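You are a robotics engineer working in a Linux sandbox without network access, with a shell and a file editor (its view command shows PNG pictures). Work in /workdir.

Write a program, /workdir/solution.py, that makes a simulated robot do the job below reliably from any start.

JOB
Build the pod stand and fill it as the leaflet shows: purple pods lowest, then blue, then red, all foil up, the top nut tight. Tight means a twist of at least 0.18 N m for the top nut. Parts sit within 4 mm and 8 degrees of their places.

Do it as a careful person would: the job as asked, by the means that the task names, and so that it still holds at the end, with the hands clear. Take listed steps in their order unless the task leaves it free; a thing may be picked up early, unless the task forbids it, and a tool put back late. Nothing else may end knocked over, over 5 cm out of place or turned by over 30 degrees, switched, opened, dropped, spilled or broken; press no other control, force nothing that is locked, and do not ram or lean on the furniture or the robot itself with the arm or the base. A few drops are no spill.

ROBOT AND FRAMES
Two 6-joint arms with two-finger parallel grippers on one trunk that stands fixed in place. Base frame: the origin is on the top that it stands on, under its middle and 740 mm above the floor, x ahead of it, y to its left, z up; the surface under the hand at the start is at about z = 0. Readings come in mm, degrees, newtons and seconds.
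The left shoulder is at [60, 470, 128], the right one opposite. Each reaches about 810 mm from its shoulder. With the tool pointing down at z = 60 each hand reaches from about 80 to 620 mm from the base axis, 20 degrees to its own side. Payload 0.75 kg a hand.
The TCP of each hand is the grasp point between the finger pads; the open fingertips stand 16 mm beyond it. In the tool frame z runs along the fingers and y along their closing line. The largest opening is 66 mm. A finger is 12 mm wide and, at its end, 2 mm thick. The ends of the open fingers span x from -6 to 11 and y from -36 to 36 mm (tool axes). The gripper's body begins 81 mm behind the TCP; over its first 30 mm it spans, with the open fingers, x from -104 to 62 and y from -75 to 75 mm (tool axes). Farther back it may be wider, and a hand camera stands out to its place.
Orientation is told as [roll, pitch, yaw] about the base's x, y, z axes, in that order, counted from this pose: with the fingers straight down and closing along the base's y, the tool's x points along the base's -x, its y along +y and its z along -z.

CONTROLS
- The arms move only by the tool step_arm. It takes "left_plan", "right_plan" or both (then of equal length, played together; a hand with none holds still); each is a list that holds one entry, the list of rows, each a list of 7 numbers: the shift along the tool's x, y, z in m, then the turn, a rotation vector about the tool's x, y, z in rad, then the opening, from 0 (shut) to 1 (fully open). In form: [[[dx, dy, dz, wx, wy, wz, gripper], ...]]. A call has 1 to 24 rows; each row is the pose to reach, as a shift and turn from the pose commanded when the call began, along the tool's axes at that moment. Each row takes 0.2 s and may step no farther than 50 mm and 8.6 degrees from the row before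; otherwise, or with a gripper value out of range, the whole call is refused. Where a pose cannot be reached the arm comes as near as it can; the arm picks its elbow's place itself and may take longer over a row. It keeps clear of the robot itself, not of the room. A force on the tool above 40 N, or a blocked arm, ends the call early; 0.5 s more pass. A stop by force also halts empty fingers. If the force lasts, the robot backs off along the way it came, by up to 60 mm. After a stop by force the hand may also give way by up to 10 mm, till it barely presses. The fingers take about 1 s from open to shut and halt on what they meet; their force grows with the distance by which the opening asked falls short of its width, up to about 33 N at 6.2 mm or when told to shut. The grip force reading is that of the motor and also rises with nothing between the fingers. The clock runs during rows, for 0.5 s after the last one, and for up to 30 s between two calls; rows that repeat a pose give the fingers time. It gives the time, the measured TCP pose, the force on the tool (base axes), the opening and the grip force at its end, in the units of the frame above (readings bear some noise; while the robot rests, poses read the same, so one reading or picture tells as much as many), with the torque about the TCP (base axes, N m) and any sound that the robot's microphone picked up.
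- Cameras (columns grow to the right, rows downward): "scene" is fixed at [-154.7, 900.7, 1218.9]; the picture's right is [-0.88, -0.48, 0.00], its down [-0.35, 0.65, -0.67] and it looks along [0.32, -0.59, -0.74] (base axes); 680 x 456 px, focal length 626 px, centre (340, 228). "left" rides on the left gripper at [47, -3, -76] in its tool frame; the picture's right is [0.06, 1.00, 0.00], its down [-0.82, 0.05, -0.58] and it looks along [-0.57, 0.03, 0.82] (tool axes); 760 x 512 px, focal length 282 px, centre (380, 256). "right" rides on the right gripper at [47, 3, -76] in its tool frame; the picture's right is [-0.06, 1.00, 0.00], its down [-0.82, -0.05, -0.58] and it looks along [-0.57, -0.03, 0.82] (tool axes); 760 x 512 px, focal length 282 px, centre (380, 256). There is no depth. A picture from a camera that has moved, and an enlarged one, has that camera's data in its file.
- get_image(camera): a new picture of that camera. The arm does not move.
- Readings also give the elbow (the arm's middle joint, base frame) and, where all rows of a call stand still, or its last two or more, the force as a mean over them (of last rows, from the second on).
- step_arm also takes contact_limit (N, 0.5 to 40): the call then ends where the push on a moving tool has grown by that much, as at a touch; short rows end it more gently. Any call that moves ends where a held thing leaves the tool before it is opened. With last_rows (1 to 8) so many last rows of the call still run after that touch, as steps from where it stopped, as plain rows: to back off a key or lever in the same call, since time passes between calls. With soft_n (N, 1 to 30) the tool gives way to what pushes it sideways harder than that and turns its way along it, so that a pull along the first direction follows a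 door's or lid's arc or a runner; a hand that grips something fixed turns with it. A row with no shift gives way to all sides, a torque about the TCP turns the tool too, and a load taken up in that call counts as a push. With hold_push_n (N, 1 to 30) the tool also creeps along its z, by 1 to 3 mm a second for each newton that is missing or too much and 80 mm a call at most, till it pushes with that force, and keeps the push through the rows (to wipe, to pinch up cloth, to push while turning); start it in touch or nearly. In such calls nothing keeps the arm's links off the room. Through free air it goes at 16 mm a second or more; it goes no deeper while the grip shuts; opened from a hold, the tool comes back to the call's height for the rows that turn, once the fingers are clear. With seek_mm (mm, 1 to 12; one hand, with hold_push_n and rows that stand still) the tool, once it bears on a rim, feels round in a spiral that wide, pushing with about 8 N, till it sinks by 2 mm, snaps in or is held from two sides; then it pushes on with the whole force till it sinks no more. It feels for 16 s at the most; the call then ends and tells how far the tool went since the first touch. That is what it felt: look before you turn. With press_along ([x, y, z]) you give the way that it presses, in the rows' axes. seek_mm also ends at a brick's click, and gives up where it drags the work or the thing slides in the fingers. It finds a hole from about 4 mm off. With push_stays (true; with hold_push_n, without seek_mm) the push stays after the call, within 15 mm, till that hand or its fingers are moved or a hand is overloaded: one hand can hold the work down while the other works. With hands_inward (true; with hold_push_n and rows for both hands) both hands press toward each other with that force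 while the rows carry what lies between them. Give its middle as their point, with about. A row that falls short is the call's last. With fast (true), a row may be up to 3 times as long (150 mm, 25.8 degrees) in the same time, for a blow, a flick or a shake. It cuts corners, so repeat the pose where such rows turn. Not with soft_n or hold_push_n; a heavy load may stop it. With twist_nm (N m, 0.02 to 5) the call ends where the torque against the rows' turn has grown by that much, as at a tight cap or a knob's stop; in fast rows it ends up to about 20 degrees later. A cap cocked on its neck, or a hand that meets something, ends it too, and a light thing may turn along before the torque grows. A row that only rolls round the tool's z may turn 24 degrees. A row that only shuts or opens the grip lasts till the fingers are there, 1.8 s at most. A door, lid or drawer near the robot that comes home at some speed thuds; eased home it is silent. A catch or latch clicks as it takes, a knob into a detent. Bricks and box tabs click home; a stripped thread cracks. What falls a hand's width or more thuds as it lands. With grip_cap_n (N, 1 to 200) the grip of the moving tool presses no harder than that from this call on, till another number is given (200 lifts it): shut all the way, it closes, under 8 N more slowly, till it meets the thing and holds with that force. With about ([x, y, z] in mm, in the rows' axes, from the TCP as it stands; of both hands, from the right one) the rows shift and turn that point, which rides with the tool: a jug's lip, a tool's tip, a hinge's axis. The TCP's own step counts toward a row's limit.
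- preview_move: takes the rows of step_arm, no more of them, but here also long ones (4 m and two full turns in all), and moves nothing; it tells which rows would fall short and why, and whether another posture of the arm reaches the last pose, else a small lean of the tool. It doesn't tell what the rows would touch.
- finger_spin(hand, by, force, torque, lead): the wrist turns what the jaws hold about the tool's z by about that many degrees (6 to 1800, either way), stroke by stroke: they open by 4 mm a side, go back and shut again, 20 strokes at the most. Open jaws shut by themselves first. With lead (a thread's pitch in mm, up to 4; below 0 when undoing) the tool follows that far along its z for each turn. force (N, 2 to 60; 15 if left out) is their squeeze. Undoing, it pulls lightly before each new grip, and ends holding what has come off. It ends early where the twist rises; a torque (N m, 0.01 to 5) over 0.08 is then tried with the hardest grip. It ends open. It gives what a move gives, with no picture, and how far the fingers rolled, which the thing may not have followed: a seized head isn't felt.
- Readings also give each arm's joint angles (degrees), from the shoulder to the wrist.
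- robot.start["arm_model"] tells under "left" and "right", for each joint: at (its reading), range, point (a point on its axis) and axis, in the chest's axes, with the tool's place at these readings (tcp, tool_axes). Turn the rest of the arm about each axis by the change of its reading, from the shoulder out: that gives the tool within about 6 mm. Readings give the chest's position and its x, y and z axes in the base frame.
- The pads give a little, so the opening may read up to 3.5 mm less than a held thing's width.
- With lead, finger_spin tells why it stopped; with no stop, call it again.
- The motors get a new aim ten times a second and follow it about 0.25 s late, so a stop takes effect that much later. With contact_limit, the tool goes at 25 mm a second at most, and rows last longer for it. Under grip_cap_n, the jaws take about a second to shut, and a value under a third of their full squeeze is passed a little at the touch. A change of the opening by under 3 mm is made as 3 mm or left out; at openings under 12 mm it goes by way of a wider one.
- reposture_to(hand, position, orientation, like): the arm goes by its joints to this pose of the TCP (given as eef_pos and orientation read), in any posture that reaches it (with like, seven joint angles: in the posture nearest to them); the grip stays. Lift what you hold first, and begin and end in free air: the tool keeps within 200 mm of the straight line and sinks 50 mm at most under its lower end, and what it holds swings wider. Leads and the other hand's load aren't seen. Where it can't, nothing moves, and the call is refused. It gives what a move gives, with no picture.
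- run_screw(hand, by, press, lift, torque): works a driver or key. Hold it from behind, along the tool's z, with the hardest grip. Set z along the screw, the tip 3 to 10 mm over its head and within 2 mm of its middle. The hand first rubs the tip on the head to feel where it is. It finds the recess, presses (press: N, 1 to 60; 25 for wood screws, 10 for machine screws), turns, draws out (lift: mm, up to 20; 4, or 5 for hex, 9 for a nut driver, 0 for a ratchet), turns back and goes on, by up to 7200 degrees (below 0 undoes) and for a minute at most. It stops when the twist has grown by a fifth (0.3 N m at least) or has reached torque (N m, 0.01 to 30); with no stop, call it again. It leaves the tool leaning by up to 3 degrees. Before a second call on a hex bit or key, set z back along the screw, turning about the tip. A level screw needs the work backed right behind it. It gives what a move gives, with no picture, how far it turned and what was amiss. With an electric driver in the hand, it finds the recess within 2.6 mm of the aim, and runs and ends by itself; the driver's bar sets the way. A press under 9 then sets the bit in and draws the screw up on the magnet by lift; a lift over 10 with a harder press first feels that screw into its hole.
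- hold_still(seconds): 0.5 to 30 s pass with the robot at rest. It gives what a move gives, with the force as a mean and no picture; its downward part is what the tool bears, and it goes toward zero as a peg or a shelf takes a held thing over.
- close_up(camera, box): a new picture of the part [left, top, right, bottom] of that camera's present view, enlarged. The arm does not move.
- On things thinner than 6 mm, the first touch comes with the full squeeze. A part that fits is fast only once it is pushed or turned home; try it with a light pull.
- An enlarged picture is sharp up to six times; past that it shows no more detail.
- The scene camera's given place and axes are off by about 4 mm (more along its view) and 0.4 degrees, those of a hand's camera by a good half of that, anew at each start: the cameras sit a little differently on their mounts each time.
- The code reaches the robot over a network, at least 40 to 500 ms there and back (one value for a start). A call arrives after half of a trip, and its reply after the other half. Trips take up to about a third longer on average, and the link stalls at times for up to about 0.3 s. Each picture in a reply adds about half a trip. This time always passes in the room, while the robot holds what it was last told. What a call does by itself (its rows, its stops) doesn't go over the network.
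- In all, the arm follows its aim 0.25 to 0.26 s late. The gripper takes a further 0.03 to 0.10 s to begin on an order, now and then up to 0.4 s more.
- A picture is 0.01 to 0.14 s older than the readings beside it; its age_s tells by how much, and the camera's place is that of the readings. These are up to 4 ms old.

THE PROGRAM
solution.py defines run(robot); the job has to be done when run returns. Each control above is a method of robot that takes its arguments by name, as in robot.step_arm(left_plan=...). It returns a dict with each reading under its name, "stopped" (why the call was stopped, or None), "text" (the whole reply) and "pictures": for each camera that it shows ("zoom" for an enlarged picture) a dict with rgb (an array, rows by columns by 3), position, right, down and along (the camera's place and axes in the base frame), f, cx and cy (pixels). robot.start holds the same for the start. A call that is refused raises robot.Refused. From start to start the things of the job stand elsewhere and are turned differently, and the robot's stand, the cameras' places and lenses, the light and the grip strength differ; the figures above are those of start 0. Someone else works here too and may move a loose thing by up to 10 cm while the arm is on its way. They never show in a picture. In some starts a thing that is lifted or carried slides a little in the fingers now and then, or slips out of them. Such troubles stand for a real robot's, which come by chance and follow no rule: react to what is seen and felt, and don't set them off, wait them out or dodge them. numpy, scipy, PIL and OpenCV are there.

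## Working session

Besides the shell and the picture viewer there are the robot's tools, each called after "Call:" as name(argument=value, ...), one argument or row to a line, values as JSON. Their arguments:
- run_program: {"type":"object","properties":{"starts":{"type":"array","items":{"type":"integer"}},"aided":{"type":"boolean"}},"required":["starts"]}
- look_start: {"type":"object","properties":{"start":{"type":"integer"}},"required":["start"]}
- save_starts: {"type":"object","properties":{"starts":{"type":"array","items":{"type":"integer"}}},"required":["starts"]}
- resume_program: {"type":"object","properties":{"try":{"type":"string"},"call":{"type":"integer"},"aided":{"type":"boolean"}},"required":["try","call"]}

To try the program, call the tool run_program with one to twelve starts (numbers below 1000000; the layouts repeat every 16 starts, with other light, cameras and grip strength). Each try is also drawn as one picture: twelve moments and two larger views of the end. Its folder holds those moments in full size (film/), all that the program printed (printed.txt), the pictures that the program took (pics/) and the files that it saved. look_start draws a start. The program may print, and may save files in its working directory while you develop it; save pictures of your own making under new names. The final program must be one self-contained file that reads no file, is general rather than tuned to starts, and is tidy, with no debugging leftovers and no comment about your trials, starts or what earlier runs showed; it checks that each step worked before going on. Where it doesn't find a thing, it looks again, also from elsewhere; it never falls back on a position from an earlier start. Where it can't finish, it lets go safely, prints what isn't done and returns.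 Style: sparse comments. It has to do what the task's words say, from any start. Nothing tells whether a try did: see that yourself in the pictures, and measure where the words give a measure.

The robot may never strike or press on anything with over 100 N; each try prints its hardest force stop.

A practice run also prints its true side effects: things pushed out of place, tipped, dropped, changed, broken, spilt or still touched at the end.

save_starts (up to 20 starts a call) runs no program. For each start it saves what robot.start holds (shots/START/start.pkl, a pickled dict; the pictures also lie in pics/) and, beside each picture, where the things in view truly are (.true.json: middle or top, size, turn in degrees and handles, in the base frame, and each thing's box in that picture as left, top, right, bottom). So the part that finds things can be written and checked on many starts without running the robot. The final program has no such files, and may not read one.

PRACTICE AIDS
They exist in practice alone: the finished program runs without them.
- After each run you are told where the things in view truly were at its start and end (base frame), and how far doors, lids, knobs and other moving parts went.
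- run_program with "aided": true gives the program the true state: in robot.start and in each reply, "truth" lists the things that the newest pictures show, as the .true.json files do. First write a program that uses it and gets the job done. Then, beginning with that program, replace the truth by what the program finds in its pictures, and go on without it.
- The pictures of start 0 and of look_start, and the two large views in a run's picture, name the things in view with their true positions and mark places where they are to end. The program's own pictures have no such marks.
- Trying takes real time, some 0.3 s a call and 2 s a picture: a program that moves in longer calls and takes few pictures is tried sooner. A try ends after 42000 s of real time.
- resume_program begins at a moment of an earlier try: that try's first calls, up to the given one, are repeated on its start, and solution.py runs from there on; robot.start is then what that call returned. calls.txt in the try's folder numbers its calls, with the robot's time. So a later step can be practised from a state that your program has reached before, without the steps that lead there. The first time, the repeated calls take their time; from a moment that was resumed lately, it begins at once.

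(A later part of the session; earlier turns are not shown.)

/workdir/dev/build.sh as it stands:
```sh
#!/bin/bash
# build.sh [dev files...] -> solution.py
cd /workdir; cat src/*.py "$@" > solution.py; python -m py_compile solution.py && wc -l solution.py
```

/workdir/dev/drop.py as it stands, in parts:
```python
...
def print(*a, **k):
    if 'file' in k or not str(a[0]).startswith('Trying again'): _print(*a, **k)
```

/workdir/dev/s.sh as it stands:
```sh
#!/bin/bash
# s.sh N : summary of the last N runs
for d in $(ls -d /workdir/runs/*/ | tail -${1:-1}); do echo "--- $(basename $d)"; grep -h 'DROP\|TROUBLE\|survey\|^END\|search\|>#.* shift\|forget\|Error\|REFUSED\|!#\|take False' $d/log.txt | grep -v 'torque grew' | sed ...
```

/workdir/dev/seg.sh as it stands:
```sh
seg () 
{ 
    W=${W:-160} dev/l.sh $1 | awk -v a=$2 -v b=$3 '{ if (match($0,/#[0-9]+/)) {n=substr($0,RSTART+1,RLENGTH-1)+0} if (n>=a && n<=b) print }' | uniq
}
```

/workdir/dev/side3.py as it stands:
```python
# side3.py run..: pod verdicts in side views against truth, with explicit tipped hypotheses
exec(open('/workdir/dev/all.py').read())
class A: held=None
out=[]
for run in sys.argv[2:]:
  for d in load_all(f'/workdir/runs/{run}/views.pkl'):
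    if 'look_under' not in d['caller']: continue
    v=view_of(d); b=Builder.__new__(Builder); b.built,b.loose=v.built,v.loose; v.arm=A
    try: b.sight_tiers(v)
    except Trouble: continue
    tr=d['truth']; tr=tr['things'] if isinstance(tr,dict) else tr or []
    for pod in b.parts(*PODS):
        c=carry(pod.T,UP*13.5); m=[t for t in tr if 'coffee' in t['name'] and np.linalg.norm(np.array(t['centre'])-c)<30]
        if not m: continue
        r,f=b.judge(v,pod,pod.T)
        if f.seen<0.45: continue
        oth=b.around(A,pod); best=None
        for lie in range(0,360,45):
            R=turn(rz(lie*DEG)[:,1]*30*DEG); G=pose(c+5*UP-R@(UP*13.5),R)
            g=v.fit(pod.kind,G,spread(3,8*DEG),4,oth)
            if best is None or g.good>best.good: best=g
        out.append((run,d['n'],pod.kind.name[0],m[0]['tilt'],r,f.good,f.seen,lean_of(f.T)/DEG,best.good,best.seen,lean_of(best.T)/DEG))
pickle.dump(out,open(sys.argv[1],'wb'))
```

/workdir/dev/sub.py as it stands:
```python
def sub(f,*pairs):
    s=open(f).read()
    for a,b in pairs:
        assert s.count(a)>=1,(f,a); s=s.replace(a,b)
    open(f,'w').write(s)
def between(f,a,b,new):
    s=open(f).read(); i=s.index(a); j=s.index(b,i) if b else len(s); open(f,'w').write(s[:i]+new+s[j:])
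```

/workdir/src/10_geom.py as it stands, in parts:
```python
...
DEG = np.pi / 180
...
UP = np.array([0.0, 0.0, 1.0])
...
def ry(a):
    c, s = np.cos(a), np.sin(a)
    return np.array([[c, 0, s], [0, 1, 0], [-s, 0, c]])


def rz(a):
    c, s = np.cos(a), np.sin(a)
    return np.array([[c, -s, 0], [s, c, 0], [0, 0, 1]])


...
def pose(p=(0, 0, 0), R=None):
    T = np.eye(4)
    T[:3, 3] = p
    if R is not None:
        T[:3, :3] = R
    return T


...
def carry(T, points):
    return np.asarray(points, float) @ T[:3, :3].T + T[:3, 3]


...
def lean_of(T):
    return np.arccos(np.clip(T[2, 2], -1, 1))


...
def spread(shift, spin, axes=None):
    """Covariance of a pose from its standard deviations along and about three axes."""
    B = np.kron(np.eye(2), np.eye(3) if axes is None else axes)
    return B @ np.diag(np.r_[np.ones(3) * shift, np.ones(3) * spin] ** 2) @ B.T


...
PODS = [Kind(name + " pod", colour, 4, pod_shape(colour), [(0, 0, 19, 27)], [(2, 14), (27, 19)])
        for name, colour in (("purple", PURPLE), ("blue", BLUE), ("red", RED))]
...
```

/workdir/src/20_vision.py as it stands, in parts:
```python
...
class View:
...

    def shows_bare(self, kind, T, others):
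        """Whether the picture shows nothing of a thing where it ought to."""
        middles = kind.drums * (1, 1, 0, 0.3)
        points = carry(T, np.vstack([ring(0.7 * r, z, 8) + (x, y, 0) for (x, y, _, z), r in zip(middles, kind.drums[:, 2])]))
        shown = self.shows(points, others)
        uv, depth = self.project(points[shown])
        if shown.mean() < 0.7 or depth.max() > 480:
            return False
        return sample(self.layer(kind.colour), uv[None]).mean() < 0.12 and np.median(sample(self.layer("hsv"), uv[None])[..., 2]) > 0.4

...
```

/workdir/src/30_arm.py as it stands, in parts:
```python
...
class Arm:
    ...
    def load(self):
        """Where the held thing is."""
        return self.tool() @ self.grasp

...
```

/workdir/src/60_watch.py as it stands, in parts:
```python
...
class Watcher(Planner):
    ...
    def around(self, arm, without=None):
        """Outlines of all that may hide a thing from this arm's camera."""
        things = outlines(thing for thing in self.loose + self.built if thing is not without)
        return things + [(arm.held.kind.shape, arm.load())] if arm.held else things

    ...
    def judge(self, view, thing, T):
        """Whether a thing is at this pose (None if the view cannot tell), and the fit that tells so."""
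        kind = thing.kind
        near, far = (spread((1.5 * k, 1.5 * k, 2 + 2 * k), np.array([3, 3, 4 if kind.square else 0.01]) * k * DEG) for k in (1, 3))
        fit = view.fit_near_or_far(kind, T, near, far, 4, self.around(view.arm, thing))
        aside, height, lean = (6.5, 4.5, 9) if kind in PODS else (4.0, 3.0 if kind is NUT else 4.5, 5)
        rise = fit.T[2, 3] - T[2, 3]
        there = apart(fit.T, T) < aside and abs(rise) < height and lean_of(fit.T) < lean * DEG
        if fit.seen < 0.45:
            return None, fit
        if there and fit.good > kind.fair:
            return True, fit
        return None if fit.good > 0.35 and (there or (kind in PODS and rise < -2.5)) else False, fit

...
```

```bash
cd /workdir && python - <<'EOF'
exec(open('dev/sub.py').read())
sub('src/20_vision.py', ('''    def shows_bare(self''','''    def fits_tipped(self, kind, T, others):
        """Fits of a pod that leans on the rim of the cup in which it ought to stand."""
        middle = carry(T, kind.core) + 5 * UP
        turns = (rz(lie * DEG) @ ry(30 * DEG) for lie in range(0, 360, 45))
        fits = (self.fit(kind, pose(middle - R @ kind.core, R), spread(3, 8 * DEG), 4, others) for R in turns)
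        return [fit for fit in fits if fit.seen > 0.45 and lean_of(fit.T) > 20 * DEG]

    def shows_bare(self'''))
sub('src/60_watch.py', ('''        kind = thing.kind
        near, far = (spread((1.5''','''        kind, cover = thing.kind, self.around(view.arm, thing)
        near, far = (spread((1.5'''),
('''far, 4, self.around(view.arm, thing))
''','''far, 4, cover)
        if kind in PODS and fit.good < kind.convincing:
            better = [tipped for tipped in view.fits_tipped(kind, T, cover) if tipped.good > max(fit.good, kind.fair) + 0.1]
            fit = max(better, key=lambda fit: fit.good, default=fit)
'''))
EOF
sed -i 's/        if f.seen<0.45: continue/        if f.seen<0.45 and m[0]["tilt"]<8: continue/' dev/side3.py
(python dev/side3.py /tmp/s3a.pkl 042_start2 042_start3 042_start5 042_start7 042_start8 & python dev/side3.py /tmp/s3b.pkl 042_start10 044_start2 044_start4 044_start7 044_start9; wait)
python - <<'EOF'
import pickle,collections
o=pickle.load(open('/tmp/s3a.pkl','rb'))+pickle.load(open('/tmp/s3b.pkl','rb'))
print(collections.Counter((x[3]>8,x[4]) for x in o))
for x in o:
    if x[3]>8 or x[4] is False: print(x[:5],' '.join(f'{a:.2f}' for a in x[5:]))
EOF
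. dev/seg.sh; seg 044_start7 1225 1305 | cut -c1-150
```

```text
Counter({(False, True): 567, (True, False): 18, (False, None): 11, (True, None): 11})
('042_start8', 384, 'b', 31, False) 0.81 0.49 29.93 0.83 0.49 29.98
('042_start8', 387, 'b', 31, None) 0.92 0.10 1.09 0.80 0.11 29.20
('042_start8', 390, 'b', 31, None) 0.79 0.25 3.18 1.00 0.23 29.37
('042_start8', 393, 'b', 31, False) 0.95 0.89 31.96 0.96 0.70 45.27
('042_start8', 568, 'b', 31, None) 0.42 0.09 0.76 0.73 0.12 32.61
('042_start8', 571, 'b', 31, None) 0.78 0.13 1.09 0.62 0.12 28.50
('042_start8', 573, 'b', 31, False) 0.94 0.90 31.56 0.95 0.89 31.74
('042_start8', 576, 'b', 31, False) 0.87 0.75 30.31 0.85 0.76 30.66
('044_start4', 356, 'b', 36, None) 0.72 0.09 0.22 0.95 0.16 22.85
('044_start4', 359, 'b', 36, False) 0.87 0.49 33.84 1.00 0.35 36.46
('044_start4', 362, 'b', 36, False) 0.89 0.82 34.07 0.85 0.80 35.09
('044_start4', 366, 'b', 36, False) 0.95 0.86 35.49 0.96 0.86 35.51
('044_start7', 371, 'b', 29, False) 0.75 0.89 29.70 0.75 0.90 29.76
('044_start7', 374, 'b', 29, False) 0.95 0.72 27.66 0.95 0.70 28.22
('044_start7', 376, 'b', 29, False) 0.69 0.53 28.59 0.81 0.43 60.01
('044_start7', 539, 'b', 28, False) 0.77 0.77 28.44 0.78 0.77 28.71
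('044_start7', 542, 'b', 28, False) 0.85 0.73 28.79 0.82 0.73 28.94
('044_start7', 544, 'b', 28, False) 0.87 0.57 31.01 0.88 0.53 34.01
('044_start7', 754, 'b', 24, False) 0.87 0.68 23.75 0.91 0.67 24.65
('044_start7', 757, 'b', 24, False) 0.78 0.75 24.66 0.80 0.76 24.62
('044_start7', 760, 'b', 24, None) 0.00 0.00 0.23 0.00 0.00 30.00
('044_start7', 763, 'b', 24, None) 0.34 0.18 2.27 0.41 0.29 37.34
('044_start9', 533, 'r', 32, None) 0.87 0.32 23.76 0.76 0.34 30.81
('044_start9', 536, 'r', 32, False) 0.93 0.74 30.12 0.95 0.74 30.57
('044_start9', 539, 'r', 32, None) 0.93 0.10 1.27 0.84 0.13 23.28
('044_start9', 756, 'r', 27, None) 0.72 0.16 9.52 0.00 0.00 28.91
('044_start9', 759, 'r', 27, False) 0.77 0.91 27.01 0.76 0.91 27.01
('044_start9', 761, 'r', 27, False) 0.95 0.96 23.58 0.95 0.95 23.66
('044_start9', 764, 'r', 27, None) 0.41 0.16 11.42 0.00 0.00 30.00
 #1227 set_fingers w 66.0 gf 0.0 F [-1.3 1.8 -4. ] M [-6. -3. 6.]
 fit#1228 sight_stand stand good 0.60 seen 0.55 size 1497 d [0.2 -0.3 -0.5 -0.3 0.1 0.5]
 fit#1228 judge red pod good 0.93 seen 0.70 size 232 d [-0.8 -0.9 -0.2 0.1 0.2 -0. ]
 fit#1228 judge red pod good 0.96 seen 0.74 size 289 d [-0.6 0.4 0.6 0.7 0. -0. ]
 fit#1228 judge red pod good 1.00 seen 0.27 size 96 d [0.6 0.2 -0.7 0.2 0.7 0. ]
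 fit#1228 judge red pod good 0.00 seen 0.00 size 0 d [0. 0. 0. 0. 0. 0.]
== #1228 t 2401.0 cpu 342 built 18 loose 3 
 >#1228 take top post [150.4 -122.2 0. ] lean 0 right tilt 26 heading 120 cost 1.2
 fit#1231 sight top post good 0.89 seen 1.00 size 424 d [0. -0.1 1.4 -0.2 -0.2 -0. ]
 fit#1233 sight top post good 0.90 seen 1.00 size 613 d [0. -0.4 1.7 -0.2 -0.3 -0.1]
 #1241 set_fingers w 26.8 gf 32.1 F [1.7 1.7 0.3] M [7. 0. -10.]
 #1242 take True w 26.8 q [65.1 -1.1 124.5 26. 46.2 -74. ]
== #1242 t 2425.5 cpu 344 built 18 loose 2 top post held
 fit#1245 sight_held top post good 0.93 seen 0.98 size 678 d [-0.2 -0.8 1.9 0.4 -0.1 0. ]
 fit#1246 show_socket top post good 0.69 seen 0.58 size 929 d [0.9 1.3 -1.2 0. 0.6 -0.1]
 fit#1246 show_socket socket good 1.00 seen 1.00 size 539 d [0. -1. 0.2 1.9 8.8 -35.2]
 fit#1249 sight_held top post good 0.84 seen 0.98 size 674 d [-0.1 -0.2 -0. -0.1 0.1 -0. ]
 fit#1249 sight_held top post good 0.85 seen 0.98 size 674 d [-0.1 -0.2 -0. -0.1 0. 0. ]
 fit#1249 sight_stand stand good 0.62 seen 0.66 size 1961 d [-0.4 -1.9 -0.5 -0. 0.2 -0. ]
 #1255 rub r 1.5 [2. 2.5 0.3 0.6 -0.2 0.1] w 26.8 gf 31.3 F [-5.9 -9.5 -2.7] M [5. 0. -3.]
 #1256 rub r 2.5 [1.4 1.9 -3. 0.5 -0.2 -0.1] w 26.8 gf 32.2 F [-5.7 -9.2 -4.3] M [9. 4. -6.]
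 #1257 rub r 4 [0.8 2.7 -2.8 0.5 -0.2 0.3] w 26.8 gf 31.9 F [-6.9 -9.8 -4. ] M [10. -1. -4.]
TROUBLE #1257 the top post does not enter its seat
 #1258 set_fingers w 26.8 gf 31.6 F [-4.9 -8.4 -3.9] M [7. -3. -8.]
 fit#1259 sight_held top post good 0.89 seen 0.98 size 675 d [-0.1 -0.2 0. -0.2 0.1 -0. ]
 >#1260 inspect 
 fit#1264 sight_stand stand good 0.69 seen 0.98 size 2035 d [0.8 0.6 -0.8 -0.1 0.4 -0.8]
 fit#1264 judge tier good 0.66 seen 0.57 size 998 d [-0.4 0.7 1.7 -0.8 -0.4 -0. ]
 fit#1264 judge red pod good 0.96 seen 0.71 size 174 d [-0.1 0.1 -0.2 0.3 -0.3 -0. ]
 fit#1264 judge red pod good 0.93 seen 0.73 size 230 d [0.5 0.7 0.7 0.8 -0.2 -0. ]
 fit#1264 judge red pod good 1.00 seen 0.76 size 264 d [-1.3 0.1 2.8 -0.3 0.7 0. ]
 fit#1264 judge red pod good 0.98 seen 0.71 size 158 d [-0.6 -0.7 0.2 0.3 0. 0. ]
 #1264 review []
 #1264 inspect built 18
== #1264 t 2472.4 cpu 349 built 18 loose 2 top post held
 fit#1267 sight_held top post good 0.92 seen 0.98 size 673 d [0.2 0.3 0.1 0.1 -0.1 -0. ]
 fit#1268 show_socket top post good 0.99 seen 0.59 size 933 d [0.7 0.7 -1.4 -0.8 0.5 -0.2]
 fit#1268 show_socket socket good 1.00 seen 1.00 size 552 d [0. -0.6 0.2 0.1 -0.1 -0.2]
 fit#1271 sight_held top post good 0.89 seen 0.99 size 677 d [-0.1 -0.2 0. -0. -0. 0. ]
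 fit#1271 sight_stand stand good 0.65 seen 0.67 size 1973 d [-0.9 -1. -0.6 0.8 0. 0.2]
 #1276 rub r 1.5 [2.3 2.6 -3. 0.5 -0.7 0.1] w 26.8 gf 32.0 F [-4.6 -7.6 -3.7] M [5. 1. 3.]
 #1277 rub r 2.5 [2.4 2.1 -2. 0.8 -0.4 0.4] w 26.8 gf 32.0 F [-5.7 -9.7 -3.1] M [6. -1. 1.]
 #1278 rub r 4 [1.9 1.1 -0.9 0.5 -0.4 0.2] w 26.8 gf 32.1 F [-5.6 -9.5 -3.9] M [7. 1. 2.]
TROUBLE #1278 the top post does not enter its seat
 #1279 set_fingers w 26.8 gf 32.1 F [-5.6 -8.7 -3.3] M [6. 1. 3.]
 fit#1280 sight_held top post good 0.88 seen 0.99 size 677 d [-0.1 -0.3 0. -0.6 0.2 -0. ]
 >#1281 inspect 
 fit#1285 sight_stand stand good 0.68 seen 0.98 size 1998 d [0.7 1.2 -0.4 -0.1 0.2 -0.9]
 fit#1285 judge tier good 0.59 seen 0.57 size 999 d [-0.3 0.6 1.5 -1. -0.5 -0. ]
 fit#1285 judge tier good 0.61 seen 0.57 size 998 d [-0.3 0.7 1.7 -0.9 -0.4 -0.1]
 fit#1285 judge red pod good 0.95 seen 0.71 size 170 d [0. -0.3 -0.5 0. -0.1 0. ]
 fit#1285 judge red pod good 0.93 seen 0.73 size 227 d [0.6 0.7 0.8 0.9 -0.4 0. ]
 fit#1285 judge red pod good 1.00 seen 0.78 size 257 d [-1.3 0.1 2.8 -0.4 0.8 0. ]
 fit#1285 judge red pod good 1.00 seen 0.72 size 157 d [-0.6 -0.6 -0. 0.4 -0.1 -0. ]
 #1285 review []
 #1285 inspect built 18
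== #1285 t 2519.1 cpu 355 built 18 loose 2 top post held
 fit#1288 sight_held top post good 0.91 seen 0.98 size 673 d [0.1 0.3 0.1 0.2 -0. 0. ]
 fit#1289 show_socket top post good 0.99 seen 0.58 size 913 d [0.8 0.7 -1.1 -0.9 0.4 0.1]
 fit#1289 show_socket socket good 1.00 seen 1.00 size 539 d [0.1 -0.6 0.2 0.2 -0.2 -0.3]
 fit#1292 sight_held top post good 0.91 seen 0.99 size 677 d [-0. -0.1 -0. 0.2 -0.2 0. ]
 fit#1292 sight_stand stand good 0.66 seen 0.67 size 1951 d [-0.8 -1.5 -0.7 1. -0. 0.2]
 #1298 rub r 1.5 [1.8 2.5 -0.2 0.8 -0.7 0.3] w 26.8 gf 31.4 F [-3.6 -6.5 -1.2] M [-7. 10. 6.]
 #1299 rub r 2.5 [1.4 0.9 -4.9 0.6 -0.3 0.2] w 26.8 gf 31.3 F [-5.2 -8.3 -2.3] M [-6. 8. 1.]
 #1300 touch [0.5 1.1 5.5 0.6 -0.4 -0.1] w 26.8 gf 31.8 F [-0.1 -2.7 3.3] M [-3. 6. 4.]
 #1301 rub r 1 [1.7 2.2 2.3 0.7 -0.6 0.1] w 26.8 gf 31.6 F [-5.8 -9.9 -2.9] M [5. 0. 2.]
 #1302 rub r 1.5 [1.9 2.4 2.4 1.3 -0.6 -0.1] w 26.8 gf 32.9 F [-2.4 -6. 1.6] M [-15. 16. 9.]
 #1303 touch [1.2 0.7 5.2 0.7 -0.4 0. ] w 26.8 gf 32.0 F [-4.7 -9.8 -3.6] M [6. -2. 7.]
 #1304 touch [0.2 -0. 3.3 0.2 -0.4 -0. ] w 26.8 gf 31.6 F [0.8 0. 1.1] M [3. 2. 2.]
 #1305 touch [0.7 -0.4 0. 0.5 0.1 -0.4] w 26.8 gf 32.2 F [1.6 3.8 2.8] M [-7. 2. 0.]
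```

```bash
cd /workdir; dev/build.sh dev/hook.py; df -h /workdir | tail -1; du -sh runs
```

```text
2173 solution.py
/dev/vda        252G  7.0G   75G   9% /
5.5G	runs
```

Call:
run_program(
  starts=[29,30,31,32,33,34,35,36],
)

```text
start 29: the program ran to its end; ended at 1767 s after 754 calls; force stops 0; side effects: none; picture: runs/045_start29/film.png
truly, at the start (base frame, mm): pod tier middle [242.0, 228.0, 7.0], turned 148.0 degrees; ristretto coffee pod middle [503.0, -33.0, 14.0], turned 14.0 degrees; ristretto coffee pod middle [201.0, -28.0, 14.0], turned -98.0 degrees; ristretto coffee pod middle [307.0, -337.0, 14.0], turned -162.0 degrees; ristretto coffee pod middle [408.0, -253.0, 14.0], turned 57.0 degrees; post middle [379.0, 356.0, 37.0], turned -173.0 degrees; pod tier middle [245.0, 457.0, 7.0], turned -141.0 degrees; lungo coffee pod middle [190.0, -366.0, 14.0], turned 14.0 degrees; lungo coffee pod middle [402.0, -468.0, 14.0], turned -123.0 degrees; lungo coffee pod middle [304.0, -156.0, 14.0], turned -109.0 degrees; lungo coffee pod middle [402.0, -346.0, 14.0], turned 72.0 degrees; post middle [203.0, 55.0, 37.0], turned -110.0 degrees; pod tier middle [464.0, 204.0, 7.0], turned -8.0 degrees; decaf coffee pod middle [470.0, -467.0, 14.0], turned 69.0 degrees; decaf coffee pod middle [181.0, -261.0, 14.0], turned 115.0 degrees; decaf coffee pod middle [118.0, -99.0, 14.0], turned 4.0 degrees
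truly, at the end (base frame, mm): pod tier middle [345.0, 20.0, 81.0], turned 178.0 degrees; ristretto coffee pod middle [345.0, 68.0, 34.0], turned 28.0 degrees; ristretto coffee pod middle [297.0, 20.0, 34.0], turned -113.0 degrees; ristretto coffee pod middle [392.0, 20.0, 34.0], turned 169.0 degrees; ristretto coffee pod middle [345.0, -28.0, 34.0], turned 81.0 degrees; post middle [345.0, 20.0, 125.0], turned 178.0 degrees; pod tier middle [345.0, 20.0, 139.0], turned 179.0 degrees; lungo coffee pod middle [298.0, 22.0, 92.0], turned -94.0 degrees; lungo coffee pod middle [347.0, 67.0, 92.0], turned -109.0 degrees; lungo coffee pod middle [344.0, -27.0, 92.0], turned -65.0 degrees; lungo coffee pod middle [392.0, 18.0, 92.0], turned 71.0 degrees; post middle [345.0, 20.0, 67.0], turned -91.0 degrees; pod tier middle [345.0, 20.0, 23.0], turned 0.0 degrees; decaf coffee pod middle [298.0, 21.0, 149.0], turned 97.0 degrees; decaf coffee pod middle [346.0, 67.0, 150.0], turned 67.0 degrees; decaf coffee pod middle [393.0, 19.0, 150.0], turned -52.0 degrees
Trying again: the tier does not enter its seat.
Trying again: the purple pod is no longer there.
The stand is built and filled, and its nut is tight.

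start 30: the program ran to its end; ended at 1397 s after 712 calls; force stops 0; side effects: none; picture: runs/045_start30/film.png
truly, at the start (base frame, mm): pod tier middle [126.0, 259.0, 7.0], turned 174.0 degrees; ristretto coffee pod middle [370.0, -121.0, 14.0], turned -121.0 degrees; ristretto coffee pod middle [520.0, -212.0, 14.0], turned 14.0 degrees; ristretto coffee pod middle [328.0, -364.0, 14.0], turned -166.0 degrees; ristretto coffee pod middle [143.0, -347.0, 14.0], turned -177.0 degrees; post middle [614.0, 303.0, 37.0], turned -12.0 degrees; pod tier middle [323.0, 379.0, 7.0], turned 23.0 degrees; lungo coffee pod middle [243.0, -335.0, 14.0], turned 107.0 degrees; lungo coffee pod middle [448.0, -109.0, 14.0], turned 176.0 degrees; lungo coffee pod middle [426.0, -480.0, 14.0], turned -84.0 degrees; lungo coffee pod middle [260.0, -231.0, 14.0], turned 2.0 degrees; post middle [417.0, 162.0, 37.0], turned -95.0 degrees; pod tier middle [545.0, 153.0, 7.0], turned 137.0 degrees; decaf coffee pod middle [219.0, -116.0, 14.0], turned 16.0 degrees; decaf coffee pod middle [454.0, -289.0, 14.0], turned 51.0 degrees; decaf coffee pod middle [233.0, 103.0, 14.0], turned 14.0 degrees
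truly, at the end (base frame, mm): pod tier middle [345.0, 20.0, 139.0], turned 178.0 degrees; ristretto coffee pod middle [346.0, 69.0, 34.0], turned -106.0 degrees; ristretto coffee pod middle [345.0, -28.0, 34.0], turned 43.0 degrees; ristretto coffee pod middle [393.0, 19.0, 34.0], turned -169.0 degrees; ristretto coffee pod middle [298.0, 21.0, 34.0], turned 17.0 degrees; post middle [345.0, 20.0, 125.0], turned -91.0 degrees; pod tier middle [345.0, 20.0, 81.0], turned -5.0 degrees; lungo coffee pod middle [349.0, 67.0, 92.0], turned -11.0 degrees; lungo coffee pod middle [393.0, 16.0, 92.0], turned -176.0 degrees; lungo coffee pod middle [341.0, -28.0, 91.0], turned 16.0 degrees; lungo coffee pod middle [297.0, 24.0, 92.0], turned -28.0 degrees; post middle [345.0, 20.0, 67.0], turned -92.0 degrees; pod tier middle [345.0, 20.0, 23.0], turned 89.0 degrees; decaf coffee pod middle [346.0, 67.0, 150.0], turned -33.0 degrees; decaf coffee pod middle [392.0, 19.0, 150.0], turned 62.0 degrees; decaf coffee pod middle [297.0, 21.0, 149.0], turned -4.0 degrees
Trying again: the blue pod is no longer there.
The stand is built and filled, and its nut is tight.

start 31: the program ran to its end; ended at 1766 s after 826 calls; force stops 0; side effects: none; picture: runs/045_start31/film.png
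truly, at the start (base frame, mm): pod tier middle [302.0, 211.0, 7.0], turned -84.0 degrees; ristretto coffee pod middle [200.0, 30.0, 14.0], turned -14.0 degrees; ristretto coffee pod middle [321.0, -322.0, 14.0], turned 161.0 degrees; ristretto coffee pod middle [444.0, -420.0, 14.0], turned -151.0 degrees; ristretto coffee pod middle [425.0, -121.0, 14.0], turned -172.0 degrees; post middle [433.0, 128.0, 37.0], turned -169.0 degrees; pod tier middle [238.0, 414.0, 7.0], turned -111.0 degrees; lungo coffee pod middle [160.0, -59.0, 14.0], turned 73.0 degrees; lungo coffee pod middle [496.0, 28.0, 14.0], turned 20.0 degrees; lungo coffee pod middle [505.0, -75.0, 14.0], turned -34.0 degrees; lungo coffee pod middle [125.0, -228.0, 14.0], turned 150.0 degrees; post middle [558.0, 75.0, 37.0], turned 118.0 degrees; pod tier middle [534.0, 250.0, 7.0], turned 103.0 degrees; decaf coffee pod middle [567.0, 8.0, 14.0], turned 152.0 degrees; decaf coffee pod middle [378.0, -395.0, 14.0], turned 114.0 degrees; decaf coffee pod middle [64.0, -326.0, 14.0], turned 77.0 degrees
truly, at the end (base frame, mm): pod tier middle [345.0, 20.0, 81.0], turned -92.0 degrees; ristretto coffee pod middle [297.0, 20.0, 34.0], turned 1.0 degrees; ristretto coffee pod middle [345.0, -29.0, 34.0], turned -60.0 degrees; ristretto coffee pod middle [345.0, 68.0, 34.0], turned -157.0 degrees; post middle [345.0, 20.0, 125.0], turned 179.0 degrees; pod tier middle [345.0, 20.0, 139.0], turned -1.0 degrees; lungo coffee pod middle [346.0, 67.0, 92.0], turned 4.0 degrees; lungo coffee pod middle [298.0, 21.0, 92.0], turned -22.0 degrees; lungo coffee pod middle [344.0, -28.0, 92.0], turned 58.0 degrees; post middle [345.0, 20.0, 67.0], turned 90.0 degrees; pod tier middle [345.0, 20.0, 23.0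], turned 89.0 degrees; decaf coffee pod middle [345.0, 67.0, 150.0], turned 140.0 degrees; decaf coffee pod middle [344.0, -28.0, 150.0], turned -157.0 degrees; decaf coffee pod middle [392.0, 19.0, 150.0], turned -103.0 degrees; decaf coffee pod middle [298.0, 21.0, 150.0], turned 7.0 degrees; threaded post middle [345.0, 20.0, 183.0], turned 87.0 degrees
Trying again: a pose is out of reach.
Trying again: stopped in row 6 (right hand): the held thing left the tool; the commanded pose is now the measured one.
Trying again: the nut is no longer there.
The stand is built and filled, and its nut is tight.

start 32: the program ran to its end; ended at 1732 s after 756 calls; force stops 0; side effects: none; picture: runs/045_start32/film.png
truly, at the start (base frame, mm): pod tier middle [366.0, 185.0, 7.0], turned -3.0 degrees; ristretto coffee pod middle [265.0, -115.0, 14.0], turned 4.0 degrees; ristretto coffee pod middle [193.0, -80.0, 14.0], turned 123.0 degrees; ristretto coffee pod middle [479.0, -211.0, 14.0], turned -130.0 degrees; ristretto coffee pod middle [168.0, -348.0, 14.0], turned 158.0 degrees; post middle [387.0, -189.0, 37.0], turned 75.0 degrees; pod tier middle [303.0, 347.0, 7.0], turned -97.0 degrees; lungo coffee pod middle [331.0, -92.0, 14.0], turned 9.0 degrees; lungo coffee pod middle [418.0, -348.0, 14.0], turned -103.0 degrees; lungo coffee pod middle [206.0, -247.0, 14.0], turned 91.0 degrees; lungo coffee pod middle [229.0, -451.0, 14.0], turned -118.0 degrees; post middle [501.0, 61.0, 37.0], turned 17.0 degrees; pod tier middle [562.0, 245.0, 7.0], turned -73.0 degrees; decaf coffee pod middle [234.0, 191.0, 14.0], turned 44.0 degrees; decaf coffee pod middle [494.0, -293.0, 14.0], turned 30.0 degrees; decaf coffee pod middle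 [486.0, -404.0, 14.0], turned 140.0 degrees
truly, at the end (base frame, mm): pod tier middle [345.0, 20.0, 81.0], turned -5.0 degrees; ristretto coffee pod middle [393.0, 19.0, 34.0], turned -41.0 degrees; ristretto coffee pod middle [346.0, 68.0, 34.0], turned 63.0 degrees; ristretto coffee pod middle [345.0, -28.0, 34.0], turned -115.0 degrees; ristretto coffee pod middle [297.0, 20.0, 34.0], turned 69.0 degrees; post middle [345.0, 20.0, 125.0], turned 88.0 degrees; pod tier middle [345.0, 20.0, 139.0], turned 178.0 degrees; lungo coffee pod middle [392.0, 15.0, 92.0], turned -25.0 degrees; lungo coffee pod middle [341.0, -27.0, 92.0], turned -105.0 degrees; lungo coffee pod middle [349.0, 67.0, 92.0], turned 43.0 degrees; lungo coffee pod middle [298.0, 24.0, 92.0], turned 174.0 degrees; post middle [345.0, 20.0, 67.0], turned -2.0 degrees; pod tier middle [345.0, 20.0, 23.0], turned -91.0 degrees; decaf coffee pod middle [347.0, 67.0, 150.0], turned 83.0 degrees; decaf coffee pod middle [343.0, -28.0, 150.0], turned 28.0 degrees; decaf coffee pod middle [298.0, 22.0, 150.0], turned 152.0 degrees
Trying again: the post cannot be reached.
Trying again: the post cannot be reached.
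The stand is built and filled, and its nut is tight.

start 33: the program ran to its end; ended at 1549 s after 752 calls; force stops 0; side effects: none; picture: runs/045_start33/film.png
truly, at the start (base frame, mm): pod tier middle [206.0, 219.0, 7.0], turned -19.0 degrees; ristretto coffee pod middle [180.0, 81.0, 14.0], turned -99.0 degrees; ristretto coffee pod middle [96.0, -313.0, 14.0], turned 41.0 degrees; ristretto coffee pod middle [483.0, -165.0, 14.0], turned -79.0 degrees; ristretto coffee pod middle [463.0, -314.0, 14.0], turned -4.0 degrees; post middle [519.0, 42.0, 37.0], turned 119.0 degrees; pod tier middle [238.0, 450.0, 7.0], turned 95.0 degrees; lungo coffee pod middle [186.0, -228.0, 14.0], turned 175.0 degrees; lungo coffee pod middle [269.0, -282.0, 14.0], turned 5.0 degrees; lungo coffee pod middle [400.0, -124.0, 14.0], turned -156.0 degrees; lungo coffee pod middle [336.0, -262.0, 14.0], turned 74.0 degrees; post middle [335.0, 174.0, 37.0], turned 120.0 degrees; pod tier middle [555.0, 200.0, 7.0], turned 179.0 degrees; decaf coffee pod middle [405.0, -372.0, 14.0], turned -92.0 degrees; decaf coffee pod middle [487.0, -415.0, 14.0], turned 93.0 degrees; decaf coffee pod middle [211.0, -134.0, 14.0], turned -42.0 degrees
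truly, at the end (base frame, mm): pod tier middle [345.0, 20.0, 81.0], turned -2.0 degrees; ristretto coffee pod middle [392.0, 22.0, 34.0], turned -36.0 degrees; ristretto coffee pod middle [297.0, 19.0, 34.0], turned 148.0 degrees; ristretto coffee pod middle [346.0, -29.0, 34.0], turned -62.0 degrees; ristretto coffee pod middle [344.0, 68.0, 34.0], turned 11.0 degrees; post middle [345.0, 20.0, 67.0], turned 90.0 degrees; pod tier middle [345.0, 20.0, 139.0], turned -180.0 degrees; lungo coffee pod middle [393.0, 18.0, 92.0], turned -148.0 degrees; lungo coffee pod middle [298.0, 22.0, 92.0], turned 65.0 degrees; lungo coffee pod middle [347.0, 67.0, 92.0], turned -144.0 degrees; lungo coffee pod middle [344.0, -27.0, 92.0], turned 57.0 degrees; post middle [345.0, 20.0, 125.0], turned 92.0 degrees; pod tier middle [345.0, 20.0, 23.0], turned -178.0 degrees; decaf coffee pod middle [345.0, 68.0, 149.0], turned -2.0 degrees; decaf coffee pod middle [345.0, -27.0, 150.0], turned 169.0 degrees; decaf coffee pod middle [393.0, 20.0, 149.0], turned -14.0 degrees
The stand is built and filled, and its nut is tight.

start 34: the program ran to its end; ended at 1447 s after 751 calls; force stops 0; side effects: none; picture: runs/045_start34/film.png
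truly, at the start (base frame, mm): pod tier middle [146.0, 218.0, 7.0], turned 111.0 degrees; ristretto coffee pod middle [92.0, -331.0, 14.0], turned 45.0 degrees; ristretto coffee pod middle [495.0, -125.0, 14.0], turned 56.0 degrees; ristretto coffee pod middle [509.0, -364.0, 14.0], turned 31.0 degrees; ristretto coffee pod middle [298.0, -328.0, 14.0], turned -21.0 degrees; post middle [276.0, 91.0, 37.0], turned 174.0 degrees; pod tier middle [258.0, 414.0, 7.0], turned -163.0 degrees; lungo coffee pod middle [433.0, -363.0, 14.0], turned -66.0 degrees; lungo coffee pod middle [231.0, -183.0, 14.0], turned 60.0 degrees; lungo coffee pod middle [337.0, -206.0, 14.0], turned -148.0 degrees; lungo coffee pod middle [486.0, -438.0, 14.0], turned 81.0 degrees; post middle [377.0, 165.0, 37.0], turned -133.0 degrees; pod tier middle [619.0, 53.0, 7.0], turned 83.0 degrees; decaf coffee pod middle [329.0, -478.0, 14.0], turned 112.0 degrees; decaf coffee pod middle [389.0, -445.0, 14.0], turned 87.0 degrees; decaf coffee pod middle [480.0, -196.0, 14.0], turned -84.0 degrees
truly, at the end (base frame, mm): pod tier middle [345.0, -30.0, 23.0], turned 90.0 degrees; ristretto coffee pod middle [345.0, -77.0, 34.0], turned 123.0 degrees; ristretto coffee pod middle [297.0, -30.0, 34.0], turned 86.0 degrees; ristretto coffee pod middle [345.0, 19.0, 34.0], turned 77.0 degrees; ristretto coffee pod middle [393.0, -29.0, 34.0], turned 39.0 degrees; post middle [345.0, -30.0, 125.0], turned 180.0 degrees; pod tier middle [345.0, -30.0, 81.0], turned 179.0 degrees; lungo coffee pod middle [297.0, -28.0, 92.0], turned 8.0 degrees; lungo coffee pod middle [343.0, -78.0, 92.0], turned 88.0 degrees; lungo coffee pod middle [393.0, -31.0, 92.0], turned -104.0 degrees; lungo coffee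 pod middle [346.0, 18.0, 92.0], turned 169.0 degrees; post middle [345.0, -30.0, 67.0], turned 180.0 degrees; pod tier middle [345.0, -30.0, 139.0], turned 88.0 degrees; decaf coffee pod middle [344.0, -79.0, 150.0], turned -159.0 degrees; decaf coffee pod middle [392.0, -32.0, 150.0], turned 175.0 degrees; decaf coffee pod middle [297.0, -29.0, 149.0], turned -56.0 degrees
The stand is built and filled, and its nut is tight.

start 35: the program ran to its end; ended at 1592 s after 715 calls; force stops 0; side effects: none; picture: runs/045_start35/film.png
truly, at the start (base frame, mm): pod tier middle [129.0, 160.0, 7.0], turned 72.0 degrees; ristretto coffee pod middle [283.0, -308.0, 14.0], turned 101.0 degrees; ristretto coffee pod middle [160.0, -7.0, 14.0], turned 14.0 degrees; ristretto coffee pod middle [474.0, 67.0, 14.0], turned -130.0 degrees; ristretto coffee pod middle [201.0, -455.0, 14.0], turned -134.0 degrees; post middle [415.0, -259.0, 37.0], turned 103.0 degrees; pod tier middle [296.0, 370.0, 7.0], turned -119.0 degrees; lungo coffee pod middle [282.0, -421.0, 14.0], turned 70.0 degrees; lungo coffee pod middle [291.0, -184.0, 14.0], turned -158.0 degrees; lungo coffee pod middle [459.0, -83.0, 14.0], turned 0.0 degrees; lungo coffee pod middle [427.0, -382.0, 14.0], turned 67.0 degrees; post middle [520.0, -181.0, 37.0], turned -111.0 degrees; pod tier middle [495.0, 236.0, 7.0], turned -95.0 degrees; decaf coffee pod middle [109.0, -112.0, 14.0], turned -73.0 degrees; decaf coffee pod middle [111.0, -233.0, 14.0], turned -71.0 degrees; decaf coffee pod middle [176.0, -127.0, 14.0], turned -7.0 degrees
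truly, at the end (base frame, mm): pod tier middle [345.0, 20.0, 81.0], turned 177.0 degrees; ristretto coffee pod middle [346.0, -27.0, 34.0], turned 71.0 degrees; ristretto coffee pod middle [297.0, 20.0, 34.0], turned -1.0 degrees; ristretto coffee pod middle [345.0, 68.0, 34.0], turned -144.0 degrees; ristretto coffee pod middle [393.0, 21.0, 34.0], turned 109.0 degrees; post middle [345.0, 20.0, 125.0], turned 86.0 degrees; pod tier middle [345.0, 20.0, 139.0], turned -94.0 degrees; lungo coffee pod middle [298.0, 23.0, 92.0], turned 82.0 degrees; lungo coffee pod middle [347.0, 68.0, 92.0], turned 169.0 degrees; lungo coffee pod middle [342.0, -28.0, 92.0], turned 12.0 degrees; lungo coffee pod middle [392.0, 18.0, 92.0], turned 63.0 degrees; post middle [345.0, 20.0, 67.0], turned -91.0 degrees; pod tier middle [345.0, 20.0, 23.0], turned -89.0 degrees; decaf coffee pod middle [298.0, 24.0, 149.0], turned -59.0 degrees; decaf coffee pod middle [349.0, 67.0, 150.0], turned -152.0 degrees; decaf coffee pod middle [342.0, -27.0, 149.0], turned 19.0 degrees
The stand is built and filled, and its nut is tight.

start 36: the program ran to its end; ended at 1463 s after 706 calls; force stops 0; side effects: none; picture: runs/045_start36/film.png
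truly, at the start (base frame, mm): pod tier middle [175.0, 202.0, 7.0], turned -167.0 degrees; ristretto coffee pod middle [473.0, -475.0, 14.0], turned -139.0 degrees; ristretto coffee pod middle [176.0, -125.0, 14.0], turned 153.0 degrees; ristretto coffee pod middle [396.0, -478.0, 14.0], turned -154.0 degrees; ristretto coffee pod middle [352.0, -148.0, 14.0], turned -177.0 degrees; post middle [420.0, -87.0, 37.0], turned 160.0 degrees; pod tier middle [248.0, 484.0, 7.0], turned 79.0 degrees; lungo coffee pod middle [460.0, -171.0, 14.0], turned 177.0 degrees; lungo coffee pod middle [410.0, -245.0, 14.0], turned 135.0 degrees; lungo coffee pod middle [223.0, 22.0, 14.0], turned -115.0 degrees; lungo coffee pod middle [259.0, -250.0, 14.0], turned 173.0 degrees; post middle [506.0, 61.0, 37.0], turned 3.0 degrees; pod tier middle [457.0, 205.0, 7.0], turned -74.0 degrees; decaf coffee pod middle [290.0, -453.0, 14.0], turned 78.0 degrees; decaf coffee pod middle [488.0, -359.0, 14.0], turned -3.0 degrees; decaf coffee pod middle [282.0, -111.0, 14.0], turned 158.0 degrees
truly, at the end (base frame, mm): pod tier middle [345.0, 20.0, 81.0], turned 178.0 degrees; ristretto coffee pod middle [297.0, 20.0, 34.0], turned -111.0 degrees; ristretto coffee pod middle [346.0, -28.0, 34.0], turned -175.0 degrees; ristretto coffee pod middle [393.0, 21.0, 34.0], turned -135.0 degrees; ristretto coffee pod middle [344.0, 67.0, 34.0], turned 170.0 degrees; post middle [345.0, 20.0, 67.0], turned 180.0 degrees; pod tier middle [345.0, 20.0, 139.0], turned 2.0 degrees; lungo coffee pod middle [344.0, -27.0, 92.0], turned -172.0 degrees; lungo coffee pod middle [346.0, 67.0, 92.0], turned -167.0 degrees; lungo coffee pod middle [297.0, 21.0, 92.0], turned -117.0 degrees; post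 middle [345.0, 20.0, 125.0], turned 0.0 degrees; pod tier middle [345.0, 20.0, 23.0], turned -89.0 degrees; decaf coffee pod middle [344.0, 68.0, 150.0], turned -176.0 degrees; decaf coffee pod middle [346.0, -27.0, 149.0], turned 13.0 degrees; decaf coffee pod middle [298.0, 19.0, 149.0], turned 131.0 degrees; decaf coffee pod middle [393.0, 21.0, 150.0], turned 147.0 degrees
The stand is built and filled, and its nut is tight.
```

```bash
cd /workdir; for s in 29 30 31 32 33 34 35 36; do echo "-- $s: $(grep -h 'sight_tiers \[\|stopped True' runs/045_start$s/log.txt | sed -n '/stopped True/,$p' | sed 's/.*sight_tiers//; s/.*tq/tq/; s/stopped True//' | tr '\n' ' ')"; done; H=30 dev/s.sh 8 | sed -n '/start31/,/start33/p'
```

```text
-- 29: tq 0.15  tq 0.33   [-2.3, -2.1]  [-2.4, -2.0]  [-2.3, -1.8]  [-2.2, -0.2]  [-3.0, -1.9]  [-1.4, -0.8]  [-1.9, -1.7]  [-1.7, -0.0] 
-- 30: tq 0.15  tq 0.33   [-4.3, -1.6]  [-4.2, -1.1]  [-4.4, -1.6]  [-4.5, -0.6] 
-- 31: tq 0.15  tq 0.33   [-1.4, -0.4]  [-1.2, -0.2]  [-1.4, -0.6]  [-0.9, 0.1] 
-- 32: tq 0.15  tq 0.33   [-4.2, -1.6]  [-4.1, -1.6]  [-4.9, -1.8]  [-4.3, -1.7] 
-- 33: tq 0.15  tq 0.26   [-3.5, -1.4]  [-3.6, -1.5]  [-4.4, -1.4]  [-3.6, -1.5] 
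-- 34: tq 0.15  tq 0.26   [-2.9, -2.9]  [-2.8, -2.8]  [-2.7, -1.8]  [-2.4, -0.8]  [-2.6, -2.8]  [-2.5, -2.6]  [-2.3, -2.1]  [-2.1, -0.9]  [-2.3, -2.7]  [-2.2, -2.5]  [-2.1, -1.9]  [-1.5, -0.3]  [-1.6, -1.7]  [-1.8, -2.1]  [-1.3, -1.3] 
-- 35: tq 0.15  tq 0.33   [-4.7, -3.8]  [-4.4, -3.4]  [-4.2, -3.1]  [-3.0, -1.1]  [-3.9, -3.4]  [-3.8, -3.1]  [-3.7, -2.2]  [-2.6, -0.8]  [-3.0, -3.3]  [-3.0, -3.1]  [-2.6, -1.1]  [-4.2, -5.6]  [-3.6, -5.1]  [-3.2, -5.2] 
-- 36: tq 0.15  tq 0.26   [-3.2, 0.8]  [-2.0, 1.7]  [-3.0, 1.0]  [-2.3, 1.7] 
--- 045_start31
 #48 survey 21 things; missing [] surplus []
 >#51 forget tier [534.3 250.7 0. ] lean 0['take', 'fetch', 'advance']
 #51 take False w 66.0 q [-23.3 21.1 90.5 -4.9 48.7 8.1]
 >#51 search tier
 !#431 step_arm None ["right hand out of reach, approached as far as the arm can: row 4 (row 4: the arm would meet the robot's body; short by 5.0 mm and 0.0 degrees)"] ['
TROUBLE #431 a pose is out of reach
 !#534 step_arm stopped in row 6 (right hand): the held thing left the tool; the commanded pose is now the measured one ['stopped in row 6 (right hand): the held thing le
TROUBLE #534 stopped in row 6 (right hand): the held thing left the tool; the commanded pose is now the measured one
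 >#536 forget nut [330. -95. 55.4] lean 0['free', 'recover', 'build']
 >#539 search nut
 >#550 forget nut [313.6 -141.3 0. ] lean 0['take', 'fetch', 'advance']
 #550 take False w 65.7 q [65.6 7.5 112.6 -29.1 52.3 80. ]
 >#550 search nut
 >#554 forget nut [313.9 -142.8 0. ] lean 0['take', 'fetch', 'advance']
 #554 take False w 65.7 q [38.3 7.2 112.8 30.6 52.1 -84.7]
 >#554 search nut
 >#564 forget nut [315.5 -143.1 0. ] lean 0['take', 'fetch', 'advance']
 #564 take False w 65.7 q [38.1 21.3 91.8 25.2 77.5 -120.8]
 >#564 search nut
 >#574 forget nut [314.9 -143.2 0. ] lean 0['take', 'fetch', 'advance']
 #574 take False w 66.0 q [-75.7 49.1 45. 24.5 63.3 -55.6]
 >#574 search nut
 >#584 forget nut [314.3 -141.3 0. ] lean 0['take', 'fetch', 'advance']
TROUBLE #584 the nut is no longer there
 >#589 search nut
 >#595 forget nut [314. -142.7 0. ] lean 0['take', 'fetch', 'advance']
 #595 take False w 65.7 q [29.5 14.2 109.6 45.9 63.2 -115.5]
 >#595 search nut
 >#600 shift nut [314.2 -140.1 24.2] lean 175
 >#626 shift nut [538.7 343.7 14.8] lean 89
--- 045_start32
 #48 survey 21 things; missing [] surplus []
 >#160 search post
 >#309 search post
 >#328 shift post [671.8 427.6 13.3] lean 86
 >#328 forget post [671.8 427.6 13.3] lean 86['shift', 'fetch', 'advance']
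TROUBLE #328 the post cannot be reached
 >#331 search post
 >#341 shift post [667.5 493.9 13.6] lean 91
 >#341 forget post [667.5 493.9 13.6] lean 91['shift', 'fetch', 'advance']
TROUBLE #341 the post cannot be reached
 >#343 search post
END #756 t 1731.7 cpu 278
--- 045_start33
```

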